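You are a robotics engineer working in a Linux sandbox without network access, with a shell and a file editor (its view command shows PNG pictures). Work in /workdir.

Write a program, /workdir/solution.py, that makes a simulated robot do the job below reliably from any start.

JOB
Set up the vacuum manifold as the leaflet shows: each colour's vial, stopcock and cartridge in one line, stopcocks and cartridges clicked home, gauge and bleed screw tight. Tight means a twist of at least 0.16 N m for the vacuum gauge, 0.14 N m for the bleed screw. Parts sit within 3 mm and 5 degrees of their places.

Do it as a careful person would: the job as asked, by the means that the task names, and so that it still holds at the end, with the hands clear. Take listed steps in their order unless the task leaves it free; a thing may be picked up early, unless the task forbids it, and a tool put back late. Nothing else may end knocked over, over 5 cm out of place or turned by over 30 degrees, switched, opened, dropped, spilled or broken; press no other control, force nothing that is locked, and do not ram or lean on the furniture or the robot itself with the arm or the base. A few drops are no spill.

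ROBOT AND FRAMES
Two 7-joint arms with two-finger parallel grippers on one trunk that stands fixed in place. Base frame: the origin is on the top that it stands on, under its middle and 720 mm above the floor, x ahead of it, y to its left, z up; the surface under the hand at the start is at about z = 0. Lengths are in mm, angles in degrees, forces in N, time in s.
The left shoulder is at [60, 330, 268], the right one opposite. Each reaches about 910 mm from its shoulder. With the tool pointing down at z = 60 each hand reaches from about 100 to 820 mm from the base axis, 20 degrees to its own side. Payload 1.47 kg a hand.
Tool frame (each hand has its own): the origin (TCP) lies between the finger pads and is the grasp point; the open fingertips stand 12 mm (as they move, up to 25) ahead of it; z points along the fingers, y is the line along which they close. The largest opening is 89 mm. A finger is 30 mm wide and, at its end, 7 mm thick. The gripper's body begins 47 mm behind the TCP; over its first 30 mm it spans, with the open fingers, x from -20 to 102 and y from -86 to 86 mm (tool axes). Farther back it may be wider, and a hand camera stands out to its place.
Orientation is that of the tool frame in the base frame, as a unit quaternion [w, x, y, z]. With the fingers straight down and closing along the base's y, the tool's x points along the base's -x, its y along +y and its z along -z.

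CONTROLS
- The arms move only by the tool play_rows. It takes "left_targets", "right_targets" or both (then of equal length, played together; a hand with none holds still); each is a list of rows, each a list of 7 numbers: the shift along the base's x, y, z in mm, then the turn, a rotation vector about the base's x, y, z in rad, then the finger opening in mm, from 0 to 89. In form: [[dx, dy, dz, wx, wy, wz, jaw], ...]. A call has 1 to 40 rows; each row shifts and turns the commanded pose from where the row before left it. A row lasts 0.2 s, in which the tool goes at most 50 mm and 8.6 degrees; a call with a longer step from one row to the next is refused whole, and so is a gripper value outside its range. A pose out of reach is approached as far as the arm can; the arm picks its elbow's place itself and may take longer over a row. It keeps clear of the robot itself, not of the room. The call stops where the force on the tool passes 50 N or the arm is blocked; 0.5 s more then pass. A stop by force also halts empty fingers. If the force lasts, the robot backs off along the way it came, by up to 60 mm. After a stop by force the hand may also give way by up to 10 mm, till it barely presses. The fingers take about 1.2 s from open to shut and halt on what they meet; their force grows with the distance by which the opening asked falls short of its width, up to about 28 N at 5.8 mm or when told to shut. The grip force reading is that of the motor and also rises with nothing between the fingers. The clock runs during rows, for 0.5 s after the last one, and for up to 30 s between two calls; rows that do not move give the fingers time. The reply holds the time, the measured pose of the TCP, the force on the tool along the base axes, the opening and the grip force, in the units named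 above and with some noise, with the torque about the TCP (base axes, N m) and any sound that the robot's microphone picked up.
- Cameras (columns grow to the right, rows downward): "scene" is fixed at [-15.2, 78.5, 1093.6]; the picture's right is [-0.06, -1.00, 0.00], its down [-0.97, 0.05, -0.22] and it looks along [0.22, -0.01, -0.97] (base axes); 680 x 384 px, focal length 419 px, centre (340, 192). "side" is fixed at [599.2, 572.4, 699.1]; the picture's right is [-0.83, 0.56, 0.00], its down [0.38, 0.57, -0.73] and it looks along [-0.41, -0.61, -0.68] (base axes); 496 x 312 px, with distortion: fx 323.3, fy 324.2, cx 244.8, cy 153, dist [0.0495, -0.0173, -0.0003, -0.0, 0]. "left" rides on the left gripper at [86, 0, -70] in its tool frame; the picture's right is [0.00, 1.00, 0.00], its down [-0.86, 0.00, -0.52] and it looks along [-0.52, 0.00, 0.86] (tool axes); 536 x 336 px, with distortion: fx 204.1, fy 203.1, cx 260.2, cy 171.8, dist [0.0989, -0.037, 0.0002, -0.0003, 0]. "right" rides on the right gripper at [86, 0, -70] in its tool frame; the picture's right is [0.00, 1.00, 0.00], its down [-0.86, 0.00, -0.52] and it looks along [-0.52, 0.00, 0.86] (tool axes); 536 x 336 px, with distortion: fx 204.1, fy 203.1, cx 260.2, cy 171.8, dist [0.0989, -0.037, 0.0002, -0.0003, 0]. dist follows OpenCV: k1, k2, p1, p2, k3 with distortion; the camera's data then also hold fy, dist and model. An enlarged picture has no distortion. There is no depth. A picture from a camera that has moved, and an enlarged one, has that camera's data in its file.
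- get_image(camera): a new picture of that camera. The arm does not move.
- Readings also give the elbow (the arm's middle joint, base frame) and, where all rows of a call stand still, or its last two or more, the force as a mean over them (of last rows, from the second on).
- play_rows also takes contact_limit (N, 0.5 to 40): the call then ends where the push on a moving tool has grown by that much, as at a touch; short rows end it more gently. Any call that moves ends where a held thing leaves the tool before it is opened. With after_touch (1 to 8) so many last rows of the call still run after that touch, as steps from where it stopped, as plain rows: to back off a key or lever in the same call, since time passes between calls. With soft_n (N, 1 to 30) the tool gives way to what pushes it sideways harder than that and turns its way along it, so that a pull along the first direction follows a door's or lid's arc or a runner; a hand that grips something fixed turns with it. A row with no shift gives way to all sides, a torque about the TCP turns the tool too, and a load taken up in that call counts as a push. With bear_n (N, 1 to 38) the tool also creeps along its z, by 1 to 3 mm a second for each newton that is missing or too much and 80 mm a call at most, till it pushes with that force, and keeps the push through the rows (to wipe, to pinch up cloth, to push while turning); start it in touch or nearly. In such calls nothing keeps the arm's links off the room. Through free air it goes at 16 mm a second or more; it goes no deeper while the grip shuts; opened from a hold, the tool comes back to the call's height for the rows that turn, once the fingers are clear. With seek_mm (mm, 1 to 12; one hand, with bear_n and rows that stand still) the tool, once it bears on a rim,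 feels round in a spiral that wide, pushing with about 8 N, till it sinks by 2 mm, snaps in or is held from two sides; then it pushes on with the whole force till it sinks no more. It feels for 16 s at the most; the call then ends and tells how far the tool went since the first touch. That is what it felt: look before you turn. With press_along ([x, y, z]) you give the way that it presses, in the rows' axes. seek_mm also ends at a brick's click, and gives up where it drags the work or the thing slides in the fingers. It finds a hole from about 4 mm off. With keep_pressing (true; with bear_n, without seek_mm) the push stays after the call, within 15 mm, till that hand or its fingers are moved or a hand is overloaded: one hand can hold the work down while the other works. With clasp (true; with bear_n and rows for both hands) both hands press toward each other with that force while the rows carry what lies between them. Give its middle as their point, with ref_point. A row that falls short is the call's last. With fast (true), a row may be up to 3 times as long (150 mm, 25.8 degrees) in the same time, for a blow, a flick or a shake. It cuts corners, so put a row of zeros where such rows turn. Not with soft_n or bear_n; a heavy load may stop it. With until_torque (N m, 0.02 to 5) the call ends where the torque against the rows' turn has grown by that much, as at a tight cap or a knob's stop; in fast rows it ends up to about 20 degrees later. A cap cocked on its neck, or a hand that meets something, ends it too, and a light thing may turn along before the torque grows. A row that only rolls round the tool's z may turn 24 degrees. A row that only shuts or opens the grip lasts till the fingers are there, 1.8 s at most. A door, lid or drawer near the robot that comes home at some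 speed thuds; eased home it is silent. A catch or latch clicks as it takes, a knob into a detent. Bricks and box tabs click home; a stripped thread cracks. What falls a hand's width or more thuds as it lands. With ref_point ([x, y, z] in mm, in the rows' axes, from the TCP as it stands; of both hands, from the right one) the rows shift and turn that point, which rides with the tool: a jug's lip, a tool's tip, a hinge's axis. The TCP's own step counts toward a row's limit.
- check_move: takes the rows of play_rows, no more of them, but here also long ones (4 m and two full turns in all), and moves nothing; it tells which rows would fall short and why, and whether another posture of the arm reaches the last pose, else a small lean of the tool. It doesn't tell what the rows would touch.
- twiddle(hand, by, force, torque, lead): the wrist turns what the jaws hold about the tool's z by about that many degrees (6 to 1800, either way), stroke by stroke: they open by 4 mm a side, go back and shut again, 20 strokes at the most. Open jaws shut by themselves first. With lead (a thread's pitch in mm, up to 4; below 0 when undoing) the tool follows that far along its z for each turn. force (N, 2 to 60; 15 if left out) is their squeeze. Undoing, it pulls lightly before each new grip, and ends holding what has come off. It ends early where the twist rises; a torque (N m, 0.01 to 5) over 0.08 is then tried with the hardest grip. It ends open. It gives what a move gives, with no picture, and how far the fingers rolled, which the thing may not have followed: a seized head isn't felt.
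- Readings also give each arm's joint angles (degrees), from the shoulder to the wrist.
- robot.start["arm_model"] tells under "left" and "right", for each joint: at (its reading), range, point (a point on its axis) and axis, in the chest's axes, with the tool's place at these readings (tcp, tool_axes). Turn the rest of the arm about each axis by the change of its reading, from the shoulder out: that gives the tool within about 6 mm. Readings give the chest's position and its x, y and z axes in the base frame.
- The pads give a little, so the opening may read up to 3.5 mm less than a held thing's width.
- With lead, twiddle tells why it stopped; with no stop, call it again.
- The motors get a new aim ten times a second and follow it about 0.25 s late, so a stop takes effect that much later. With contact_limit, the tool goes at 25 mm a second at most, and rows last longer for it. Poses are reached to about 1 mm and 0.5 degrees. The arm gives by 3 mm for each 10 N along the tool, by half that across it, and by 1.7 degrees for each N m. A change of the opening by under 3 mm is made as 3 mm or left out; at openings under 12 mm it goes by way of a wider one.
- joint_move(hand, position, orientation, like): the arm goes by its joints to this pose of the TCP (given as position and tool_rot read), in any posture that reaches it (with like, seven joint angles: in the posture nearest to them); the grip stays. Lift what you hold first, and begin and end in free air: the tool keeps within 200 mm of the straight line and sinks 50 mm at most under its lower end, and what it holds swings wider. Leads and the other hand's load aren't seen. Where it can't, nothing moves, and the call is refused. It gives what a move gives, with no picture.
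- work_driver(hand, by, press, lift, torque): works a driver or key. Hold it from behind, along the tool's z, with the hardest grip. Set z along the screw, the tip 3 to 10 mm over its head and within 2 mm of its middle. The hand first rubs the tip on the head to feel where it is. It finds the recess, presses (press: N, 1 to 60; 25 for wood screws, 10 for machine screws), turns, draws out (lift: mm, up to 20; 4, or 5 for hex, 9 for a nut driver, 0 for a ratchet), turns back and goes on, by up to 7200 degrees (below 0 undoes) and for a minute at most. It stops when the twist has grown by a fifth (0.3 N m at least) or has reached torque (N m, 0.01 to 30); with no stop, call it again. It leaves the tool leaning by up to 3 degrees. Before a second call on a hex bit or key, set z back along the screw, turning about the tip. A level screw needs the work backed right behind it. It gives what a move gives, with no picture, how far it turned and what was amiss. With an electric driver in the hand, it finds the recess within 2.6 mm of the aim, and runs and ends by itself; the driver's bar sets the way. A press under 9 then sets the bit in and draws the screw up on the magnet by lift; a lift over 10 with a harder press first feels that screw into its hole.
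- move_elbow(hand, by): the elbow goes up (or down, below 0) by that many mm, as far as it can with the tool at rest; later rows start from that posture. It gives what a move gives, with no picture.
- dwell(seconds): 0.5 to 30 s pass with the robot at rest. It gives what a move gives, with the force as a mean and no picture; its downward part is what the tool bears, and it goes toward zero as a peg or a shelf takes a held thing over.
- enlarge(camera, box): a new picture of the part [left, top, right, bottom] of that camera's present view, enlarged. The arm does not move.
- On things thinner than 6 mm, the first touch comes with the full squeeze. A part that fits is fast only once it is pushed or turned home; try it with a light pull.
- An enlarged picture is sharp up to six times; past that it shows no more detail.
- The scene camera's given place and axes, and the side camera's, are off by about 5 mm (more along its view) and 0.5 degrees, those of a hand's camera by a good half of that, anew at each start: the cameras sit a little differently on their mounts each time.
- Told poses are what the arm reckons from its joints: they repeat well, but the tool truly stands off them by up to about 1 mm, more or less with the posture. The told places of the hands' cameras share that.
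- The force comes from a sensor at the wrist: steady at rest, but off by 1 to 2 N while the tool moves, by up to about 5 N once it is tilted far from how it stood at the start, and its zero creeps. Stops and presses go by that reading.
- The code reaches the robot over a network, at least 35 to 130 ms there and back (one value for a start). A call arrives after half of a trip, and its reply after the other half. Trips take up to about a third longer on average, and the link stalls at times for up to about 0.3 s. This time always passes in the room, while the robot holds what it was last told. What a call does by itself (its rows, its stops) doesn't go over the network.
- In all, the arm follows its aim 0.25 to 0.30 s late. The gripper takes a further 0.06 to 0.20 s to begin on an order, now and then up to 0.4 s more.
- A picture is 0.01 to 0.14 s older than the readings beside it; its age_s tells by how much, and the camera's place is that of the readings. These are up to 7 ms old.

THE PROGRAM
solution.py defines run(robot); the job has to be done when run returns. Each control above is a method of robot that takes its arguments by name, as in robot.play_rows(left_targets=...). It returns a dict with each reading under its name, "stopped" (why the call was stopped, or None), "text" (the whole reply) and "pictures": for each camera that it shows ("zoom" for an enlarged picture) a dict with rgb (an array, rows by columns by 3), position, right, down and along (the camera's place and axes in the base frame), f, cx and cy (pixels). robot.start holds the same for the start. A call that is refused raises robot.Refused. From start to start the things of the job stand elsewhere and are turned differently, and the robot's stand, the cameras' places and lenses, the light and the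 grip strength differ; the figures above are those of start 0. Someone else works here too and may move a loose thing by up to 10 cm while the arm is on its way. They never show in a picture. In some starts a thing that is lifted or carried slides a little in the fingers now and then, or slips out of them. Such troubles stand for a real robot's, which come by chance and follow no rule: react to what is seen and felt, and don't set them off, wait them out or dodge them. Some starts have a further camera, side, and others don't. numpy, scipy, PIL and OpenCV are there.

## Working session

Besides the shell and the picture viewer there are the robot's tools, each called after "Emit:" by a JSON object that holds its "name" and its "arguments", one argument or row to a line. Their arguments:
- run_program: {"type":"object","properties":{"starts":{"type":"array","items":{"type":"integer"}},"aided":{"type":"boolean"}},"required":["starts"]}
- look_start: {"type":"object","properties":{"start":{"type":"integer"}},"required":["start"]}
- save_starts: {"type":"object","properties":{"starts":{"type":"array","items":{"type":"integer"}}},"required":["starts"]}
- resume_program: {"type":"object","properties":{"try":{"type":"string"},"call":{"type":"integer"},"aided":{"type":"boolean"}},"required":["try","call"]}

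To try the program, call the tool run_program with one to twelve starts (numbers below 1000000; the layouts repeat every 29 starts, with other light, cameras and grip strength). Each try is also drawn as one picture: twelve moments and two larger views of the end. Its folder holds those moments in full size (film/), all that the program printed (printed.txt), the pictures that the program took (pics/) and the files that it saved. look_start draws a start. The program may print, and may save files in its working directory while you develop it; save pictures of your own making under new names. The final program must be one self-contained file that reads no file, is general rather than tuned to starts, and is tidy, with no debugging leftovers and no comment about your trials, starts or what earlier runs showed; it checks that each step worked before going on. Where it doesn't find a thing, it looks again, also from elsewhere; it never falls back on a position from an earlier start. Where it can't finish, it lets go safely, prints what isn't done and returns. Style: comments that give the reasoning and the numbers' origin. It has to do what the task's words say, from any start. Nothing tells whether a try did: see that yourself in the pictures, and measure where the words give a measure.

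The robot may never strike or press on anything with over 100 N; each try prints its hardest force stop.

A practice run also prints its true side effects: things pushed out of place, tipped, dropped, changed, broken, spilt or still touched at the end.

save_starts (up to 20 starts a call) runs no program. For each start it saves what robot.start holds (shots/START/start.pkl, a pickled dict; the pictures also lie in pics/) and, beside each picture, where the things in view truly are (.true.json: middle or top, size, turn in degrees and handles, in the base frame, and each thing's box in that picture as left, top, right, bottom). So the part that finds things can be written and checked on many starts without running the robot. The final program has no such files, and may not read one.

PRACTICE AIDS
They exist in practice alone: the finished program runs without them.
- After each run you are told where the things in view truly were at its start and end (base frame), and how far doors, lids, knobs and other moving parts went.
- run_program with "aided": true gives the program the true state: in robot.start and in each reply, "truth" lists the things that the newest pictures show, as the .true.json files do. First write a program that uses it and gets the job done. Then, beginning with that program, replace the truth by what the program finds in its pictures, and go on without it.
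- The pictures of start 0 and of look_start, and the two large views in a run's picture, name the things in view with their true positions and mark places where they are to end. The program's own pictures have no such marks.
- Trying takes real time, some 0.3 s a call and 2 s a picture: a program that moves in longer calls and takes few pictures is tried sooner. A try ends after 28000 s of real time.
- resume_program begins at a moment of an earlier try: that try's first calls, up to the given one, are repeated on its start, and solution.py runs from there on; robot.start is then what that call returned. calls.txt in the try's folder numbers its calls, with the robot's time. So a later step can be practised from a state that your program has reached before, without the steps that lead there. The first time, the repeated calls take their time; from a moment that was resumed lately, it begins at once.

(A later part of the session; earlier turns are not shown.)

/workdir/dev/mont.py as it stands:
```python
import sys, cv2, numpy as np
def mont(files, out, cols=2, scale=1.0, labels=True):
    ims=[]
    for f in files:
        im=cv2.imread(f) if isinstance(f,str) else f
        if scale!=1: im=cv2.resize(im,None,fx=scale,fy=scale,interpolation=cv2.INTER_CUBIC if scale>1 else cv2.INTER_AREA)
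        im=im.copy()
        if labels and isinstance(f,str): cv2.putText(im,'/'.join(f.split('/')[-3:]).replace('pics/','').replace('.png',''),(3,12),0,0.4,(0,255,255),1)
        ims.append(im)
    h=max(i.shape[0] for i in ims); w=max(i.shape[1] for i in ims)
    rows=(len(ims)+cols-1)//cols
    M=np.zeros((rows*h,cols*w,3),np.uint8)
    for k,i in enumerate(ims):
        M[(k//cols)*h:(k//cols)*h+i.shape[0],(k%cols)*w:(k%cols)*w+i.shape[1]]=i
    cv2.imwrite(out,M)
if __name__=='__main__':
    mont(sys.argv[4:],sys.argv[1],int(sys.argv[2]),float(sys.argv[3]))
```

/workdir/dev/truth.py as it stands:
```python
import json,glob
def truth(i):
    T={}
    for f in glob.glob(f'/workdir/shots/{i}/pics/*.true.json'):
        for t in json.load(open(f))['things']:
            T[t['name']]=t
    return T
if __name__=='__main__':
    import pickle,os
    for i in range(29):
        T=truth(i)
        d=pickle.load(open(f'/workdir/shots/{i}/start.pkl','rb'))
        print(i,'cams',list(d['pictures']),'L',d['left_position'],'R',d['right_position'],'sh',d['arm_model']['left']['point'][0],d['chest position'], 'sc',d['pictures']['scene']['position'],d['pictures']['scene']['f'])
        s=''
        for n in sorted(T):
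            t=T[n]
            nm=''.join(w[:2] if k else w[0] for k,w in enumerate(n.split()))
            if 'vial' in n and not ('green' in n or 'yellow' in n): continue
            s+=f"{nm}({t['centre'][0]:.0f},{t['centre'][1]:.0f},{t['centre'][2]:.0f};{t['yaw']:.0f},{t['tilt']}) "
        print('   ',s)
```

```bash
cd /workdir && cat dev/src/07_job.py; cat dev/ed.py dev/build.py dev/snap.py dev/evals.py
```

```text
# ---------------------------------------------------------------------------------------------
# The job
# ---------------------------------------------------------------------------------------------

LIGHT_PUSH = 5      # well over the force sensor's error
FIRM_PUSH = 22      # the push fits click home at 10 to 15 N
PITCH = 1.5         # of both threads, which take about three turns


class Job:
    def __init__(self, robot):
        room, readings = Room(), dict(robot.start)
        self.arms = left, right = [Arm(robot, name, room, readings) for name in ("left", "right")]
        left.other, right.other = right, left
        self.room, self.scout = room, Scout(room, self.arms)
        self.planner = Planner(self.scout)
        self.attempt = None     # the part, arm and tool pose now being tried
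        self.misses = 0         # how often the present grip has let its part down

    def holder(self, part):
        return next((arm for arm in self.arms if arm.load is part), None)

    # -- single stages

    def pick(self, part, aside=False):
        scout = self.scout
        before = part.pose
        side = 0 if before is None else before[1, 3]
        scout.examine(part, min(self.arms, key=lambda arm: -arm.side * side))
        self.planner.known.clear()
        plan = self.planner.picking(part, aside)
        if plan is None:
            return self.make_room(part, aside)
        note('PICK', part.name, plan.arm.name, plan.use, 'cost', plan.cost, 'tool', plan.way[0], 'w', plan.width, plan.opening, 'grip', plan.grip, error(part, part.pose))  # DEV
        arm, pose = plan.arm, part.pose
        self.attempt = part, arm, plan.way[0]
        arm.set_fingers(plan.opening)
        arm.approach(plan)
        # A last look, with this arm's own error in it, also shows if the part was moved meanwhile.
        round_ = abs(pose[2, 2]) > 0.95 and len(part.spins) > 1
        seen = scout.track(part, [arm.camera.look(part.middle, 2 * part.shape.radius + 60)],
                           (5, 5, 0.05, 0.05, 0.05, 0.05 if round_ else 8), 0.4)
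        tool = part.pose @ inverse(plan.grip)
        # Where something spoils the view from here, it must do that the part has twice been found there.
        stayed = before is not None and norm(before[:3, 3] - pose[:3, 3]) < 2 and self.planner.distrust(*self.attempt)
        if norm(tool[:3, 3] - plan.way[0][:3, 3]) > 3.5 or not (seen or stayed):
            raise Setback(f"the {part.name} isn't where it was")
        arm.glide(tool @ frame(-55 * Z))
        short = arm.feel(tool)
        if short > 3:
            raise Setback(f"the fingers met something on their way to the {part.name}")
        arm.set_fingers(0)
        # The pads give a little, and a part that was met askew may turn square to them.
        if not (abs(arm.gap + 1 - plan.width) < 3 or (plan.use == "lay aside" and arm.gap > 9)):
            arm.set_fingers(plan.opening)
            raise Setback(f"the fingers didn't get the {part.name} right")
        arm.load, arm.grip, part.pose = part, inverse(arm.pose) @ part.pose, None
        arm.grip[1, 3] = plan.grip[1, 3]
        self.misses = 2 * (plan.use == "lay aside")
        arm.withdraw()

    def make_room(self, part, aside):
        """No grip fits: lay the nearest loose neighbour aside."""
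        near = [p for p in self.scout.loose() if p is not part and p.pose is not None
                and p.distance(part.middle) < part.shape.radius + 50]
        if aside or not near:
            raise Setback(f"the fingers have no room at the {part.name}")
        self.pick(min(near, key=lambda p: p.distance(part.middle)), aside=True)

    def lay_aside(self, arm):
        part, plan = arm.load, self.planner.staging(arm)
        if plan is None:
            raise Setback(f"there is no room to lay the {part.name} down")
        note('ASIDE', part.name, arm.name, plan.way[0])  # DEV
        self.attempt = part, arm, plan.way[0]
        arm.approach(plan)
        unloaded = arm.read("ft_force")
        arm.feel(shifted(plan.way[0], -4 * Z), 3)
        arm.ease(unloaded)
        self.let_go(arm, arm.pose @ arm.grip)

    def let_go(self, arm, pose):
        arm.load.pose, arm.load = pose, None
        arm.set_fingers(arm.gap + 2 * ROOMY)
        arm.withdraw()

    def pass_over(self, giver, plan):
        scout, part, taker, held = self.scout, giver.load, giver.other, plan.held
        note('PASS', part.name, giver.name, plan.tool, 'cost', plan.cost, 'grip', held.grip)  # DEV
        self.attempt = part, giver, plan.tool
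        taker.set_fingers(held.width + 2 * ROOMY)
        giver.travel(plan.postures[0])
        taker.travel(plan.postures[1])
        start, views = taker.pose, [scout.look_at_load(giver, giver)]
        try:
            for ahead in (25, 0):
                views.append(scout.look_at_load(taker, giver))
                if scout.fit_grip(giver, views) is None:
                    raise Setback(f"the {part.name} isn't seen in the hand")
                goal = giver.pose @ giver.grip @ inverse(held.grip)
                # If the part sits deeper in the giver's fingers than was meant, take less of it.
                for back in range(part.head - 4):
                    points = place(goal @ frame(-back * Z), taker.outline())
                    if hand_shape(giver.gap)[0].distance(place(inverse(giver.pose), points)).min() > 1.8:
                        break
                if held.depth - back < 5 or not taker.reaches(goal @ frame(-(back + ahead) * Z)):
                    raise Setback(f"the other hand can't get at the {part.name}")
                taker.glide(goal @ frame(-(back + 25) * Z))
            if taker.feel(goal @ frame(-back * Z)) > 2.5:
                raise Setback(f"the hands met before the {part.name} was reached")
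            grip = inverse(taker.pose) @ giver.pose @ giver.grip
            taker.set_fingers(0)
            if abs(taker.gap + 1 - held.width) > 3:
                raise Setback(f"the other hand didn't get the {part.name} right")
        except Setback:
            taker.set_fingers(held.width + 2 * ROOMY)
            taker.glide(start)
            raise
        # The pads centre the part and set it square to them.
        taker.load, taker.grip = part, frame(grip[:3, 3], axes_along(grip[:3, 2] * (1, 0, 1), held.grip[:3, 0]))
        taker.grip[1, 3], giver.load, self.misses = held.grip[1, 3], None, 0
        giver.set_fingers(giver.gap + 2 * ROOMY)
        giver.glide(giver.pose @ frame(-80 * Z))
        giver.park()

    def set_in(self, arm, plan):
        scout, part = self.scout, arm.load
        note('SET', part.name, arm.name, plan.way[0], 'cost', plan.cost)  # DEV
        self.attempt = part, arm, plan.way[0]
        arm.approach(plan)
        if part is scout.lid:       # held over the tank, it would hide the rings
            arm.glide(shifted(arm.pose, 10 * Z - 70 * scout.tank.pose[:3, 1]))
        scout.follow(arm, place(scout.seat(part, 0), part.mouth * Z if part is not scout.lid else -45 * Z))
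        scout.check_grip(arm)
        seat = scout.seat(part, plan.spin)
        tool = seat @ inverse(arm.grip)
        if angle(tool[:3, 2], plan.way[0][:3, 2]) > 5 or norm(tool[:3, 3] - plan.way[0][:3, 3]) > 12:
            raise Setback(f"the {part.name} has slid in the fingers")

        def tip():
            return (arm.pose @ arm.grip)[:3, 3] - seat[:3, 3]

        arm.glide(shifted(tool, plan.way[1][:3, 3] - plan.way[0][:3, 3]))
        unloaded = arm.read("ft_force")
        if arm.feel(shifted(tool, (part.mouth + 4) * Z)) > 3:
            raise Setback(f"something is in the way of the {part.name}")
        arm.nudge(-tip() * (1, 1, 0))
        heard = arm.press(LIGHT_PUSH, 1.8 + part.slips / 12, soft_n=2)
        note('  light', tip())  # DEV
        if tip()[2] > part.mouth - part.slips / 2:      # on the hole's rim
            heard += arm.press(9, 1, seek_mm=4)
            note('  seek', tip())  # DEV
        if part.kind in ("stopcock", "cartridge"):
            for _ in range(2):
                if "snap" not in heard:
                    heard += arm.press(FIRM_PUSH, 2, soft_n=2)
                    note('  firm', tip())  # DEV
            done = "snap" in heard and tip()[2] < 3.5
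        else:
            done = tip()[2] < part.mouth - part.slips / 2
        arm.ease(unloaded)
        if not done:
            raise Setback(f"the {part.name} didn't go in")
        if part.kind in TORQUES:
            self.tighten(arm, seat)
        else:
            self.let_go(arm, seat)
        scout.home.add(part)
        self.confirm(arm, part)

    def tighten(self, arm, seat):
        """Twiddling lets go between strokes; from the first one on, the thread holds the screw."""
        part, rolled = arm.load, 0
        part.pose, arm.load = seat, None
        for _ in range(4):
            reply = arm.call("twiddle", hand=arm.name, by=720, force=15, torque=TORQUES[part.kind], lead=PITCH)
            arm.opening = arm.gap
            if "rose to the torque" in reply["text"]:
                return arm.withdraw()
        raise Setback(f"the {part.name} doesn't come tight")

    def confirm(self, arm, part):
        """See that the part stands in its place. One that has clicked or come tight is left alone."""
        scout, seat = self.scout, part.pose
        view = arm.camera.look(part.middle, 2 * part.shape.radius + 60)
        seen = scout.track(part, [view], (3, 3, 0.05, 0.05, 0.05, 1 if part is scout.lid else 5), 0.35)
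        off = norm(part.middle - place(seat, part.shape.middle))
        note('CONFIRM', part.name, seen, off)  # DEV
        if not (seen and off < 3) and part.kind in ("vial", "lid"):
            scout.home.remove(part)
            raise Setback(f"the {part.name} doesn't sit right")
        part.pose = seat

    # -- the whole

    def advance(self, part):
        """Bring the part one stage nearer to its place."""
        planner = self.planner
        planner.known.clear()
        arm = next((arm for arm in self.arms if arm.load), None)
        if arm is None:
            return self.pick(part)
        if arm.load is part and self.misses < 2:
            seating = planner.seating(arm, part, arm.grip, arm.gap)
            if seating:
                return self.set_in(arm, seating)
            meeting = angle(arm.grip[:3, 2], -Z) > 55 and planner.meeting(arm, part, arm.grip, arm.gap)
            if meeting:
                return self.pass_over(arm, meeting)
        self.lay_aside(arm)

    def recover(self):
        """After a setback: see whether the load is still there, and get into free air."""
        if self.attempt:
            self.planner.failures.append(self.attempt)
        self.misses += 1
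        for arm in self.arms:
            if arm.load:
                arm.set_fingers(0)
                if arm.gap < 5:     # it has slipped out: start to look for it under the hand
                    note('DROPPED', arm.load.name, arm.pose)  # DEV
                    arm.load.pose, arm.load = levelled(arm.pose @ arm.grip, 0), None
                    arm.call("dwell", seconds=2)
            try:
                arm.withdraw()
            except Setback as setback:
                print(setback)

    def do_step(self, parts):
        """Set these parts in, those with most room first; says whether all are home."""
        scout, stages = self.scout, dict.fromkeys(parts, 0)

        def crowding(part):
            return 0 if part.pose is None else -self.room.distance(part.middle[None], (part, *scout.holders), 150)[0]

        while True:
            # A part takes three stages, or five if it is laid aside first. The rest is for setbacks.
            waiting = [p for p in parts if p not in scout.home and stages[p] < 24]
            if not waiting:
                return scout.home.issuperset(parts)
            part = min(waiting, key=lambda p: (not self.holder(p), stages[p] // 6, crowding(p)))
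            stages[part] += 1
            self.attempt = None
            try:
                self.advance(part)
            except Setback as setback:
                print(setback)
                note('SETBACK', setback)  # DEV
                stages[part] += 1
                self.recover()

    def clear_away(self):
        for arm in self.arms:
            try:
                if arm.load:
                    self.planner.known.clear()
                    self.lay_aside(arm)
                arm.withdraw()
                arm.park()
            except Setback as setback:
                print(setback)

    def work(self):
        scout = self.scout
        if scout.survey():
            for kinds in (("vial",), ("lid",), ("gauge", "bleed"), ("stopcock",), ("cartridge",)):
                if not self.do_step([p for p in scout.parts + [scout.lid] if p.kind in kinds]):
                    break
        self.clear_away()
        missing = [p.name for p in scout.parts + [scout.lid] if p not in scout.home]
        print("Not set in: " + ", ".join(missing) if missing else "The manifold is set up.")


def run(robot):
    Job(robot).work()
def sub(f,a,b,n=1):
    import glob
    p=glob.glob('/workdir/dev/src/'+f+'*')[0]; s=open(p).read()
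    assert s.count(a)>=1,(f,a)
    assert n==0 or s.count(a)==n,(f,a,s.count(a))
    open(p,'w').write(s.replace(a,b))
"""build.py [final] [extra files...] -> /workdir/solution.py"""
import sys,glob,re
def source(final=False,extra=(),upto=None):
    out=[]
    for f in sorted(glob.glob('/workdir/dev/src/*.py'))+list(extra):
        if upto and f.split('/')[-1][:2].isdigit() and int(f.split('/')[-1][:2])>upto: continue
        out.append(open(f).read())
    s=''.join(out)
    if final:
        s=re.sub(r'(?ms)^[ ]*# DEV<.*?# DEV>\n','',s)
        s=re.sub(r'(?m)^.*# DEV$\n','',s)
        s=re.sub(r'\n{4,}','\n\n\n',s).rstrip()+'\n'
    return s
def load(upto=None):
    import types
    src=source(upto=upto); open('/tmp/sol_dev.py','w').write(src)
    m=types.ModuleType('sol'); exec(compile(src,'/tmp/sol_dev.py','exec'),m.__dict__); return m
if __name__=='__main__':
    a=sys.argv[1:]; final='final' in a
    open('/workdir/solution.py','w').write(source(final,[x for x in a if x!='final']))
"""R=Snaps('016_start0'); job,call,args=R.load(k) restores the world at snapshot @k with the CURRENT source."""
import sys,pickle,glob,json,numpy as np,cv2
sys.path.insert(0,'/workdir/dev')
from vt import S,draw,label,mont,geo
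from types import SimpleNamespace
def fmt(x):
    if isinstance(x,np.ndarray):
        if x.shape==(4,4): return '[%s z%s x%s]'%(np.round(x[:3,3],1).tolist(),np.round(x[:3,2],3).tolist(),np.round(x[:3,0],2).tolist())
        return np.round(x,2).tolist()
    return round(float(x),2) if isinstance(x,(float,np.floating)) else x
def loud(): S.note=lambda *a: print(*[fmt(x) for x in a])
def quiet(): S.note=lambda *a: None
loud()
class Snaps:
    def __init__(s,d):
        s.dir=glob.glob(f'/workdir/runs/{d}')[0]; s.start=int(s.dir.split('start')[-1]); s.snaps=[]
        with open(s.dir+'/snaps.pkl','rb') as f:
            while True:
                try: s.snaps.append(pickle.load(f))
                except Exception: break
        s.files=sorted(glob.glob(s.dir+'/pics/*_zoom.png'),key=lambda f:int(f.split('/')[-1].split('_')[0]))
        class R:
            start=pickle.load(open(f'/workdir/shots/{s.start%29}/start.pkl','rb'))
            class Refused(Exception): pass
        s.job=S.Job(R)
    def arms(s,w):
        s.job.arms[0].readings.update(w['readings'])
        for a,(load,grip,opening,corr,gains) in zip(s.job.arms,w['arms']):
            a.load,a.grip,a.opening=s.unpack(load),None if grip is None else grip.copy(),opening
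            a.camera.correction=corr
            if gains is not None: a.camera.gains=gains
    def unpack(s,x):
        if isinstance(x,tuple) and x and isinstance(x[0],str):
            if x[0]=='@arm': return s.job.arms[x[1]=='right']
            if x[0]=='@thing': return s.job.room.things[x[1]]
            if x[0]=='@ns': return SimpleNamespace(**{k:s.unpack(v) for k,v in x[1].items()})
            if x[0]=='@view':
                s.arms(x[3]); v=S.View([geo.load(s.files[i]) for i in x[2]],s.job.arms[x[1]=='right'].camera); v.files=[s.files[i] for i in x[2]]; return v
        if isinstance(x,list): return [s.unpack(y) for y in x]
        return x
    def load(s,k):
        sn=s.snaps[k]; w=sn['world']; job=s.job
        args=s.unpack(sn['args']); kw={q:s.unpack(v) for q,v in sn['kw'].items()}
        s.arms(w)
        for t,p,l in zip(job.room.things,w['poses'],w['leads']):
            t.pose=p
            if hasattr(t,'leads'): t.leads=list(l)
        job.scout.home.clear(); job.scout.home.update(s.unpack(w['home']))
        job.planner.failures[:]=[tuple(f) for f in s.unpack(w['failures'])]; job.planner.known.clear()
        S.TRUTH.clear(); S.TRUTH.update(w['truth']); S.NCALL[0]=w['call']
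        owner={'Scout':job.scout,'Planner':job.planner,'Arm':s.unpack(sn['self']),'Job':job}[sn['cls']]
        s.truth=w['truth']; s.name=sn['name']; s.args=args; s.kw=kw
        return getattr(owner,sn['name']),args,kw
    def redo(s,k):
        f,a,kw=s.load(k); return f(*a,**kw)
    def find(s,name): return [k for k,x in enumerate(s.snaps) if x['name']==name]
    def show(s,k,size=300):
        """pictures of a snapshot's fit, after redoing it"""
        f,a,kw=s.load(k); r=f(*a,**kw); sc=s.job.scout
        if s.name=='fit_grip': thing=a[0].load; pose=a[0].pose@a[0].grip
        else: thing=a[0]; pose=r if isinstance(r,np.ndarray) else thing.pose
        if pose is None: return [label(cv2.resize(np.clip(v.rgb,0,255).astype(np.uint8)[...,::-1],(size,size)),f'{k} none') for v in a[1]]
        return [label(draw(v,thing.shape,pose,size,screens=sc.screens(),span=max(2.6*thing.shape.radius,60) if thing.shape.radius<100 else 250),f'{s.start}@{k} {s.name} {thing.name}') for v in a[1][:4]]
def sheet(ims,cols=5,out='/workdir/view/a.png'):
    while len(ims)%cols: ims.append(np.zeros_like(ims[0]))
    cv2.imwrite(out,np.vstack([np.hstack(ims[i:i+cols]) for i in range(0,len(ims),cols)]))
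if __name__=='__main__':
    ims=[]
    for spec in sys.argv[1:]:
        d,ks=spec.split(':'); R=Snaps(d)
        for k in ks.split(','): ims+=R.show(int(k))
    sheet(ims,min(len(ims),4))
"""evals.py func kinds runs... : redo snapshots with the current source, print errors vs truth"""
import os; os.environ['OMP_NUM_THREADS']='1'
from snap import *
from multiprocessing import Pool
def one(d):
    R=Snaps(d); out=[]
    for k in R.find(FUNC):
        a=R.snaps[k]['args'][0]
        w=R.snaps[k]['world']
        t=R.unpack(w['arms'][a[1]=='right'][0]) if FUNC=='fit_grip' else R.unpack(a)
        if KINDS!='all' and getattr(t,'kind',t.name) not in KINDS.split(','): continue
        f,args,kw=R.load(k); logs=[]; S.note=lambda *x: logs.append(x)
        r=f(*args,**kw)
        tr=R.truth.get('manifold tank' if t.name=='tank' else t.name)
        pose=args[0].pose@args[0].grip if FUNC=='fit_grip' else (r if FUNC in('locate','find_line') else t.pose)
        sc=[round(float(x),2) for l in logs[-1:] for x in l if isinstance(x,(float,np.floating))][:2]
        e=None if pose is None or tr is None else S.place(pose,t.shape.middle)-tr['centre']
        out.append((R.start,k,t.name,len(args[1]),sc,None if isinstance(r,np.ndarray) else fmt(r),e,None if e is None else (round(float(S.angle(pose[:3,2],S.Z)),1),tr['tilt'])))
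    return out
FUNC,KINDS=sys.argv[1:3]
if __name__=='__main__':
    ds=[d.split('/')[-1] for p in sys.argv[3:] if p!='-q' for d in sorted(glob.glob('/workdir/runs/'+p))]
    rows=sum(Pool(2).map(one,ds),[])
    for r in rows:
        bad=r[6] is None or S.norm(r[6])>2 or abs(r[7][0]-r[7][1])>2.5
        if bad or '-q' not in sys.argv: print(*[fmt(x) if not isinstance(x,np.ndarray) else x.round(1) for x in r],'<<<' if bad else '')
    es=np.array([r[6] for r in rows if r[6] is not None]); print(len(rows),'median |e|',np.median(S.norm(es)).round(2),'90%',np.percentile(S.norm(es),90).round(2),'scores',np.percentile([r[4][0] for r in rows if r[4]],(0,10,50)).round(2))
```

```bash
cd /workdir && ls runs | tail -20 && grep -v '^   \.' runs/017_start2/log.txt | cut -c1-260 | sed -n 1,400p | tail -150
```

```text
014_start5
015_start32
015_start41
015_start44
015_start46
015_start48
015_start51
015_start52
015_start55
015_start56
015_start57
016_start0
016_start1
016_start2
016_start4
017_start0
017_start1
017_start2
017_start4
017_start6
@67 NOWAY joint_move was refused: it found no way there; nothing moved
@68 NOWAY joint_move was refused: it found no way there; nothing moved
@69 NOWAY joint_move was refused: it found no way there; nothing moved
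@70 NOWAY joint_move was refused: it found no way there; nothing moved
@71 locate
locate yellow vial 0.47 [[263.2, -376.6, -31.4] z[0.274, 0.436, 0.857] x[-0.91, 0.42, 0.08]] 0.25 [[219.0, -350.1, 8.0] z[1.0, -0.013, -0.0] x[0.01, 1.0, -0.0]]
@72 find_leads
leads yellow cartridge [(0.89, [474.0, -175.0, 9.0]), (0.29, [137.0, -3.0, 9.0]), (0.24, [273.0, -350.0, 36.0])]
leads yellow stopcock [(0.84, [141.0, 3.0, 6.0]), (0.46, [273.0, -352.0, 6.0])]
leads yellow vial [(0.48, [300.0, -351.0, 42.0]), (0.34, [187.0, -69.0, 42.0]), (0.33, [251.0, -349.0, 8.0])]
@73 locate
locate yellow vial 0.51 [[308.0, -351.8, -31.5] z[-0.466, 0.004, 0.885] x[0.12, -0.99, 0.07]] 0.28 [[288.3, -412.7, 8.0] z[-0.117, 0.993, 0.0] x[-0.99, -0.12, -0.0]]
@74 picking took 1.9
PICK yellow vial left set in cost 1.22 tool [[273.3, -351.5, 43.5] z[0.208, -0.002, -0.978] x[0.98, -0.01, 0.21]] w 16.59 30.59 grip [[18.3, -0.0, 80.6] z[-0.271, 0.0, -0.962] x[0.14, 0.99, -0.04]] pic #287 err [-32.3, -582.6, -44.7] tilt 28/9 yaw 110.0
@75 NOWAY joint_move was refused: it found no way there; nothing moved
SETBACK joint_move was refused: it found no way there; nothing moved
@76 locate
locate yellow vial 0.44 [[256.3, -329.2, -43.5] z[0.384, -0.295, 0.875] x[0.51, 0.86, 0.06]] 0.28 [[227.3, -314.5, 8.0] z[0.846, -0.533, -0.0] x[0.53, 0.85, -0.0]]
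@77 find_leads
leads yellow stopcock [(0.4, [276.0, -344.0, 6.0]), (0.31, [292.0, -653.0, 6.0]), (0.25, [299.0, -563.0, 6.0])]
leads yellow vial [(0.36, [277.0, -653.0, 8.0]), (0.31, [289.0, -549.0, 8.0]), (0.28, [321.0, -591.0, 42.0])]
leads yellow cartridge [(0.32, [307.0, -579.0, 9.0]), (0.19, [302.0, -556.0, 36.0])]
@78 locate
@79 find_leads
leads yellow stopcock [(0.37, [347.0, -502.0, 6.0])]
leads yellow vial [(0.21, [327.0, -550.0, 42.0])]
leads yellow cartridge [(0.13, [333.0, -539.0, 36.0])]
@80 locate
locate yellow vial 0.41 [[340.8, -555.8, 134.0] z[-0.284, -0.414, -0.865] x[0.85, -0.53, -0.03]] 0.16 [[326.4, -639.3, 8.0] z[-0.041, 0.999, -0.0] x[-1.0, -0.04, 0.0]]
@81 find_leads
leads yellow vial [(0.57, [296.0, -615.0, 8.0]), (0.55, [312.0, -596.0, 42.0]), (0.37, [307.0, -377.0, 42.0])]
leads yellow stopcock [(0.41, [277.0, -343.0, 6.0]), (0.23, [275.0, -541.0, 6.0])]
leads yellow cartridge [(0.24, [269.0, -532.0, 9.0]), (0.15, [294.0, -537.0, 36.0])]
@82 locate
locate yellow vial 0.35 [[311.2, -610.5, 128.1] z[0.142, 0.514, -0.846] x[-0.98, 0.18, -0.06]] 0.22 [[319.0, -580.4, 5.0] z[-0.0, 0.0, 1.0] x[1.0, -0.05, 0.0]]
@83 find_leads
leads yellow vial [(0.54, [305.0, -386.0, 42.0]), (0.38, [262.0, -619.0, 8.0]), (0.33, [264.0, -530.0, 8.0])]
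leads yellow cartridge [(0.25, [267.0, -526.0, 9.0]), (0.24, [267.0, -582.0, 9.0]), (0.15, [271.0, -596.0, 36.0])]
leads yellow stopcock [(0.23, [277.0, -510.0, 6.0]), (0.22, [271.0, -592.0, 6.0])]
@84 find_leads
leads yellow cartridge [(1.23, [474.0, -175.0, 9.0]), (0.37, [484.0, -176.0, 36.0]), (0.34, [144.0, 4.0, 36.0])]
leads yellow stopcock [(1.24, [141.0, 7.0, 6.0]), (0.4, [280.0, -359.0, 6.0]), (0.24, [254.0, 407.0, 21.0])]
leads yellow vial [(0.65, [316.0, 226.0, 42.0]), (0.6, [510.0, -181.0, 8.0]), (0.58, [204.0, 390.0, 56.0])]
@84 find_leads took 3.4
@85 locate
locate yellow vial 0.4 [[300.2, 212.8, 24.8] z[0.257, 0.302, 0.918] x[-0.81, 0.59, 0.03]] 0.55 [[317.9, 229.7, 5.0] z[-0.0, -0.0, 1.0] x[1.0, -0.05, 0.0]]
@86 locate
locate green cartridge 0.53 [[329.7, 196.3, -28.5] z[-0.077, -0.1, 0.992] x[1.0, -0.0, 0.08]] 0.3 [[323.9, 189.2, 114.0] z[0.0, 0.0, -1.0] x[0.98, -0.2, 0.0]]
@87 picking took 13.0
PICK yellow vial left set in cost 1.78 tool [[317.9, 229.7, 88.1] z[0.0, 0.0, -1.0] x[1.0, -0.05, -0.0]] w 16.5 30.5 grip [[0.0, -0.0, 83.1] z[-0.0, 0.0, -1.0] x[1.0, -0.0, -0.0]] pic #345 err [-5.1, -1.3, -4.0] tilt 0/9 yaw 110.0
@88 track
track yellow vial 0.64 [[319.3, 229.7, 5.0] z[-0.0, -0.0, 1.0] x[1.0, -0.05, 0.0]] moved 1.33 pic #352 err [-3.7, -1.3, -4.0] tilt 0/9 yaw 110.0
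@89 seating took 0.6
SET yellow vial left [[324.0, 230.1, 91.5] z[-0.006, -0.002, -1.0] x[-0.97, -0.26, 0.01]] cost 0.59
@90 track
track tank 0.91 [[331.0, 209.8, 0.0] z[0.0, -0.0, 1.0] x[-0.0, -1.0, -0.0]] moved 1.16 pic #361 err [1.0, -0.2, 0.0] tilt 0/0 yaw -90.0
@91 fit_grip
fit_grip yellow vial 1 0.61 tip,top moved [[-2.62, -0.05, -0.85], [0.55, 0.01, -0.77]] grip [[-3.2, -0.0, 82.6] z[0.049, 0.001, -0.999] x[1.0, -0.0, 0.05]] pic #362 err [4.0, 1.0, -2.4] tilt 2/6 yaw -55.0
@92 fit_grip
fit_grip yellow vial 2 0.62 tip,top moved [[11.5, 1.24, -4.21], [-3.09, -1.11, -2.81]] grip [[10.9, 1.2, 79.3] z[-0.191, -0.032, -0.981] x[0.98, -0.01, -0.19]] pic #367 err [-1.0, -0.2, 0.4] tilt 11/6 yaw -55.0
SETBACK the yellow vial has slid in the fingers
@93 seating took 0.5
SET yellow vial left [[326.3, 235.3, 87.9] z[-0.032, -0.191, -0.981] x[-0.0, 0.98, -0.19]] cost 1.52
@94 track
track tank 0.81 [[330.7, 209.7, 0.0] z[-0.0, 0.0, 1.0] x[-0.0, -1.0, 0.0]] moved 0.28 pic #375 err [0.7, -0.3, 0.0] tilt 0/0 yaw -90.0
@95 fit_grip
fit_grip yellow vial 1 0.71 tip,top moved [[-3.09, 0.06, 0.13], [2.26, 0.72, -0.72]] grip [[7.8, 1.3, 79.4] z[-0.119, -0.023, -0.993] x[0.99, -0.0, -0.12]] pic #376 err [1.0, 0.6, 0.2] tilt 4/5 yaw -160.0
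@96 fit_grip
fit_grip yellow vial 2 0.67 tip,top moved [[-3.93, -0.14, 0.65], [1.05, 0.69, -0.16]] grip [[7.0, 1.1, 79.9] z[-0.124, -0.021, -0.992] x[0.99, -0.01, -0.12]] pic #380 err [0.4, -0.2, -0.8] tilt 4/5 yaw -160.0
  light [0.78, -0.07, 0.22]
@97 track
track yellow vial 0.7 [[324.4, 230.9, 8.0] z[0.0, -0.0, 1.0] x[-0.0, 1.0, 0.0]] moved 0.41 pic #392 err [1.4, -0.1, -0.0] tilt 0/1 yaw -161.0
CONFIRM yellow vial True 0.41
@98 find_line
find_line manifold lid 0.89 [[273.3, 415.1, 0.0] z[-0.0, 0.0, 1.0] x[0.98, 0.18, 0.0]]
@99 locate
locate blue stopcock 0.68 [[383.8, 302.6, 4.6] z[0.501, -0.864, -0.05] x[-0.83, -0.46, -0.31]] 0.6 [[383.0, 304.2, 6.5] z[0.522, -0.853, -0.0] x[-0.8, -0.49, -0.34]]
@100 track
track vial holder 0.23 [[251.8, 564.9, -0.0] z[-0.0, -0.0, 1.0] x[-0.93, -0.37, -0.0]] moved 1.58 pic #396 err [0.8, -1.1, -0.5] tilt 0/0 yaw -69.0
@101 picking took 0.5
PICK manifold lid left set in cost 0.72 tool [[269.2, 445.9, 46.0] z[-0.103, -0.019, -0.995] x[0.98, 0.18, -0.1]] w 10.0 24.0 grip [[3.2, 31.0, 45.9] z[-0.105, 0.0, -0.995] x[0.99, -0.0, -0.1]] pic #396 err [1.3, 0.1, 0.0] tilt 0/0 yaw 11.0
@102 track
track manifold lid 0.83 [[272.6, 414.8, 0.0] z[-0.0, -0.0, 1.0] x[0.98, 0.18, 0.0]] moved 0.81 pic #402 err [0.6, -0.2, 0.0] tilt 0/0 yaw 11.0
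@103 seating took 0.0
SET manifold lid left [[361.4, 208.4, 131.9] z[0.008, 0.104, -0.995] x[-0.0, -0.99, -0.1]] cost 0.0
@104 track
track tank 0.64 [[330.1, 210.0, -0.0] z[-0.0, -0.0, 1.0] x[0.0, -1.0, -0.0]] moved 0.71 pic #412 err [0.1, 0.0, -0.0] tilt 0/0 yaw -90.0
@105 fit_grip
fit_grip manifold lid 1 0.74 tip,top moved [[-0.66, 0.36, 0.7], [-0.65, 0.93, 0.7]] grip [[3.0, 31.4, 46.2] z[-0.103, 0.008, -0.995] x[0.99, -0.0, -0.1]] pic #413 err [0.9, 0.3, -0.3] tilt 1/0 yaw -90.0
  light [-0.06, -0.53, -0.26]
@106 track
track manifold lid 0.76 [[329.6, 210.0, 86.0] z[-0.0, -0.0, 1.0] x[0.0, -1.0, -0.0]] moved 0.48 pic #422 err [0.6, 1.0, 0.0] tilt 0/0 yaw -90.0
CONFIRM manifold lid True 0.48
@107 locate
locate vacuum gauge 0.86 [[448.7, 33.4, 0.2] z[0.004, -0.001, 1.0] x[1.0, 0.08, -0.0]] 0.86 [[448.8, 33.3, 0.0] z[0.0, 0.0, 1.0] x[1.0, 0.09, -0.0]]
@108 track
track fittings holder 0.26 [[322.0, -45.0, -0.0] z[-0.0, 0.0, 1.0] x[1.0, 0.0, 0.0]] moved 1.13 pic #426
@109 picking took 0.4
PICK vacuum gauge left set in cost 0.05 tool [[448.8, 33.3, 47.5] z[-0.0, 0.0, -1.0] x[-0.94, -0.34, -0.0]] w 39.78 53.78 grip [[0.0, -0.0, 47.5] z[-0.0, 0.0, -1.0] x[-0.97, -0.26, 0.0]] pic #426 err [0.8, -0.7, -0.8] tilt 0/0 yaw -115.0
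@110 track
track vacuum gauge 0.92 [[448.5, 34.1, 0.0] z[0.0, 0.0, 1.0] x[1.0, 0.09, -0.0]] moved 0.82 pic #431 err [0.5, 0.1, -0.8] tilt 0/0 yaw -115.0
@111 seating took 0.0
SET vacuum gauge left [[324.2, 314.4, 151.5] z[-0.005, 0.007, -1.0] x[-0.0, 1.0, 0.01]] cost 0.0
@112 track
track manifold lid 0.45 [[330.0, 209.8, 86.0] z[-0.0, 0.0, 1.0] x[0.0, -1.0, 0.0]] moved 0.26 pic #440 err [1.0, 0.8, -0.0] tilt 0/0 yaw -90.0
@113 fit_grip
fit_grip vacuum gauge 1 0.91 tip,top moved [[0.62, 0.42, 0.38], [-0.07, 0.53, 0.38]] grip [[0.9, 0.4, 48.4] z[-0.012, -0.002, -1.0] x[-0.97, -0.25, 0.01]] pic #441 err [0.7, 0.3, -0.4] tilt 1/1 yaw 136.0
  light [0.15, 0.51, 2.22]
@114 track
track vacuum gauge 0.86 [[324.9, 315.1, 103.5] z[-0.0, 0.0, 1.0] x[-0.25, -0.97, 0.0]] moved 1.16 pic #452 err [0.9, -0.9, -0.3] tilt 0/0 yaw 145.0
CONFIRM vacuum gauge True 1.16
@115 locate
locate bleed screw 0.82 [[459.9, 180.6, -0.3] z[-0.041, -0.016, 0.999] x[0.96, -0.29, 0.03]] 0.78 [[458.8, 180.1, -0.0] z[-0.0, -0.0, 1.0] x[1.0, 0.04, 0.0]]
@116 picking took 0.4
PICK bleed screw left set in cost 0.13 tool [[458.8, 180.1, 43.5] z[0.0, 0.0, -1.0] x[-0.53, 0.85, 0.0]] w 23.56 37.56 grip [[-0.0, 0.0, 43.5] z[0.0, 0.0, -1.0] x[-0.5, 0.87, -0.0]] pic #456 err [0.8, 0.1, -0.1] tilt 0/0 yaw 87.0
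@117 track
track bleed screw 0.86 [[458.6, 180.8, -0.0] z[-0.0, -0.0, 1.0] x[1.0, 0.04, 0.0]] moved 0.74 pic #462 err [0.6, 0.8, -0.1] tilt 0/0 yaw 87.0
@118 seating took 0.0
SET bleed screw left [[324.0, 104.5, 147.6] z[0.003, 0.002, -1.0] x[-0.0, 1.0, 0.0]] cost 0.0
@119 track
track manifold lid 0.63 [[331.2, 209.3, 86.0] z[0.0, -0.0, 1.0] x[0.0, -1.0, -0.0]] moved 1.34 pic #471 err [1.2, -0.7, -0.0] tilt 0/0 yaw -90.0
@120 fit_grip
fit_grip bleed screw 1 0.82 tip,top moved [[0.75, 0.4, 0.17], [-0.3, 0.33, 0.18]] grip [[1.0, 0.4, 44.3] z[-0.033, 0.001, -0.999] x[-0.5, 0.87, 0.02]] pic #472 err [0.7, 1.3, -0.4] tilt 2/1 yaw 48.0
  light [-0.16, -0.22, 5.22]
@121 track
track bleed screw 0.83 [[324.4, 102.8, 103.5] z[0.0, 0.0, 1.0] x[0.87, -0.5, 0.0]] moved 1.81 pic #484 err [0.4, -1.2, 0.5] tilt 0/0 yaw 51.0
CONFIRM bleed screw True 1.81
@122 locate
locate red stopcock 0.75 [[324.0, -218.6, 5.4] z[0.982, -0.182, 0.039] x[-0.17, -0.97, -0.16]] 0.71 [[324.0, -218.5, 6.5] z[0.982, -0.187, 0.0] x[-0.18, -0.92, -0.34]]
@123 picking took 0.1
PICK red stopcock right pass cost 1.69 tool [[326.3, -221.6, 26.7] z[-0.0, -0.0, -1.0] x[0.98, -0.19, -0.0]] w 18.1 32.1 grip [[-2.8, -2.6, 20.2] z[1.0, 0.0, -0.0] x[0.0, 0.94, 0.34]] pic #488 err [-0.5, -0.6, -0.4] tilt 90/90 yaw 80.0
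@124 track
track red stopcock 0.87 [[325.2, -218.5, 6.5] z[0.984, -0.179, 0.0] x[-0.17, -0.92, -0.34]] moved 1.26 pic #494 err [0.7, -0.5, -0.4] tilt 90/90 yaw 80.0
@125 seating took 0.0
@126 meeting took 0.1
PASS red stopcock right [[330.1, -22.9, 177.1] z[-0.0, 0.707, -0.707] x[-0.0, 0.71, 0.71]] cost 0.32 grip [[0.0, -2.6, 47.5] z[0.0, 0.0, -1.0] x[0.0, 1.0, 0.0]]
@127 fit_grip
fit_grip red stopcock 2 0.83 tip,top moved [[-0.48, -0.05, -0.03], [-0.48, 0.17, 0.26]] grip [[-3.5, -2.6, 20.3] z[1.0, 0.01, 0.01] x[-0.01, 0.95, 0.3]] pic #507 err [0.0, 0.4, 0.8] tilt 45/45 yaw 111.0
@128 fit_grip
fit_grip red stopcock 3 0.83 tip,top moved [[-0.25, -0.1, 0.02], [-0.25, -0.04, 0.15]] grip [[-3.7, -2.7, 20.3] z[1.0, 0.012, 0.014] x[-0.02, 0.96, 0.28]] pic #510 err [0.1, 0.3, 0.6] tilt 46/45 yaw 111.0
SETBACK the other hand didn't get the red stopcock right
@129 seating took 0.0
@130 meeting took 0.0
PASS red stopcock right [[330.2, -122.4, 177.5] z[-0.0, 0.713, -0.702] x[-0.01, 0.7, 0.71]] cost 0.57 grip [[0.0, -2.6, 47.5] z[0.0, 0.0, -1.0] x[0.0, 1.0, 0.0]]
@131 fit_grip
fit_grip red stopcock 2 0.8 tip,top moved [[-0.28, -0.04, -0.32], [-0.27, -0.19, -0.61]] grip [[-4.0, -2.7, 20.0] z[1.0, 0.007, 0.004] x[-0.01, 0.96, 0.27]] pic #522 err [0.0, 0.4, 0.4] tilt 45/45 yaw 114.0
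@132 fit_grip
fit_grip red stopcock 3 0.78 tip,top moved [[-0.38, -0.15, -0.1], [-0.38, -0.12, -0.04]] grip [[-4.4, -2.9, 19.9] z[1.0, 0.008, 0.006] x[-0.01, 0.96, 0.26]] pic #525 err [0.0, -0.6, 0.2] tilt 45/45 yaw 114.0
SETBACK the other hand didn't get the red stopcock right
CPU 143.18
```

```bash
cd /workdir && cat dev/vt.py | head -80; ls dev
```

```text
# offline vision tools
import sys,glob,json,numpy as np,cv2,time
sys.path.insert(0,'/workdir/dev')
import build,geo
from mont import mont
from truth import truth
S=build.load()
class Cam:
    def __init__(s): s.correction=np.eye(4); s.gain=None
    def balance(s,rgb):
        if s.gain is None:
            m=np.median(rgb,(0,1)); s.gain=(m.mean()/m*[.94,1,1.04]).astype(np.float32)
        return s.gain
def view(files,cam=None):
    if isinstance(files,str): files=[files]
    return S.View([geo.load(f) for f in files],cam or Cam())
def draw(v,shape,pose,size=300,span=None,gain=1.2,screens=()):
    c=S.place(pose,shape.middle); uv=v.pixel(c); mm=(c-v.eye)@v.pose[:3,2]/v.f
    span=span or 2.3*shape.radius; k=size/(span/mm)
    M=np.array([[k,0,size/2-k*uv[0]],[0,k,size/2-k*uv[1]]])
    im=np.clip(cv2.warpAffine(v.rgb,M,(size,size),flags=cv2.INTER_CUBIC)*gain,0,255).astype(np.uint8)[...,::-1].copy()
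    h,p,ac,off,sure,step,_=S.find_edges(v,shape,pose[None],1.2,screens)
    for q,o,s,st in zip(v.pixel(p),off,sure,step):
        met=s*s/(1+(o/max(st,.65))**4)
        cv2.circle(im,tuple(np.round((M@[*q,1])*8).astype(int)),9,(255,255,0) if met>.5 else (255,0,255),-1,cv2.LINE_AA,3)
    return im
def label(im,t):
    cv2.putText(im,t,(2,12),0,0.42,(0,255,255),1); return im
build.py
d1.py
d2.py
e1.py
e2.py
e3.py
e4.py
e5.py
e6.py
e7.py
e8.py
ed.py
ekin.py
elib.py
evals.py
geo.py
kin0.py
mk.sh
mont.py
noway.py
noway2.py
ring.py
ringh.py
rv.py
snap.py
src
tleads.py
tlocate.py
topview.py
tplan.py
truth.py
tune.py
vcal.py
vt.py
```

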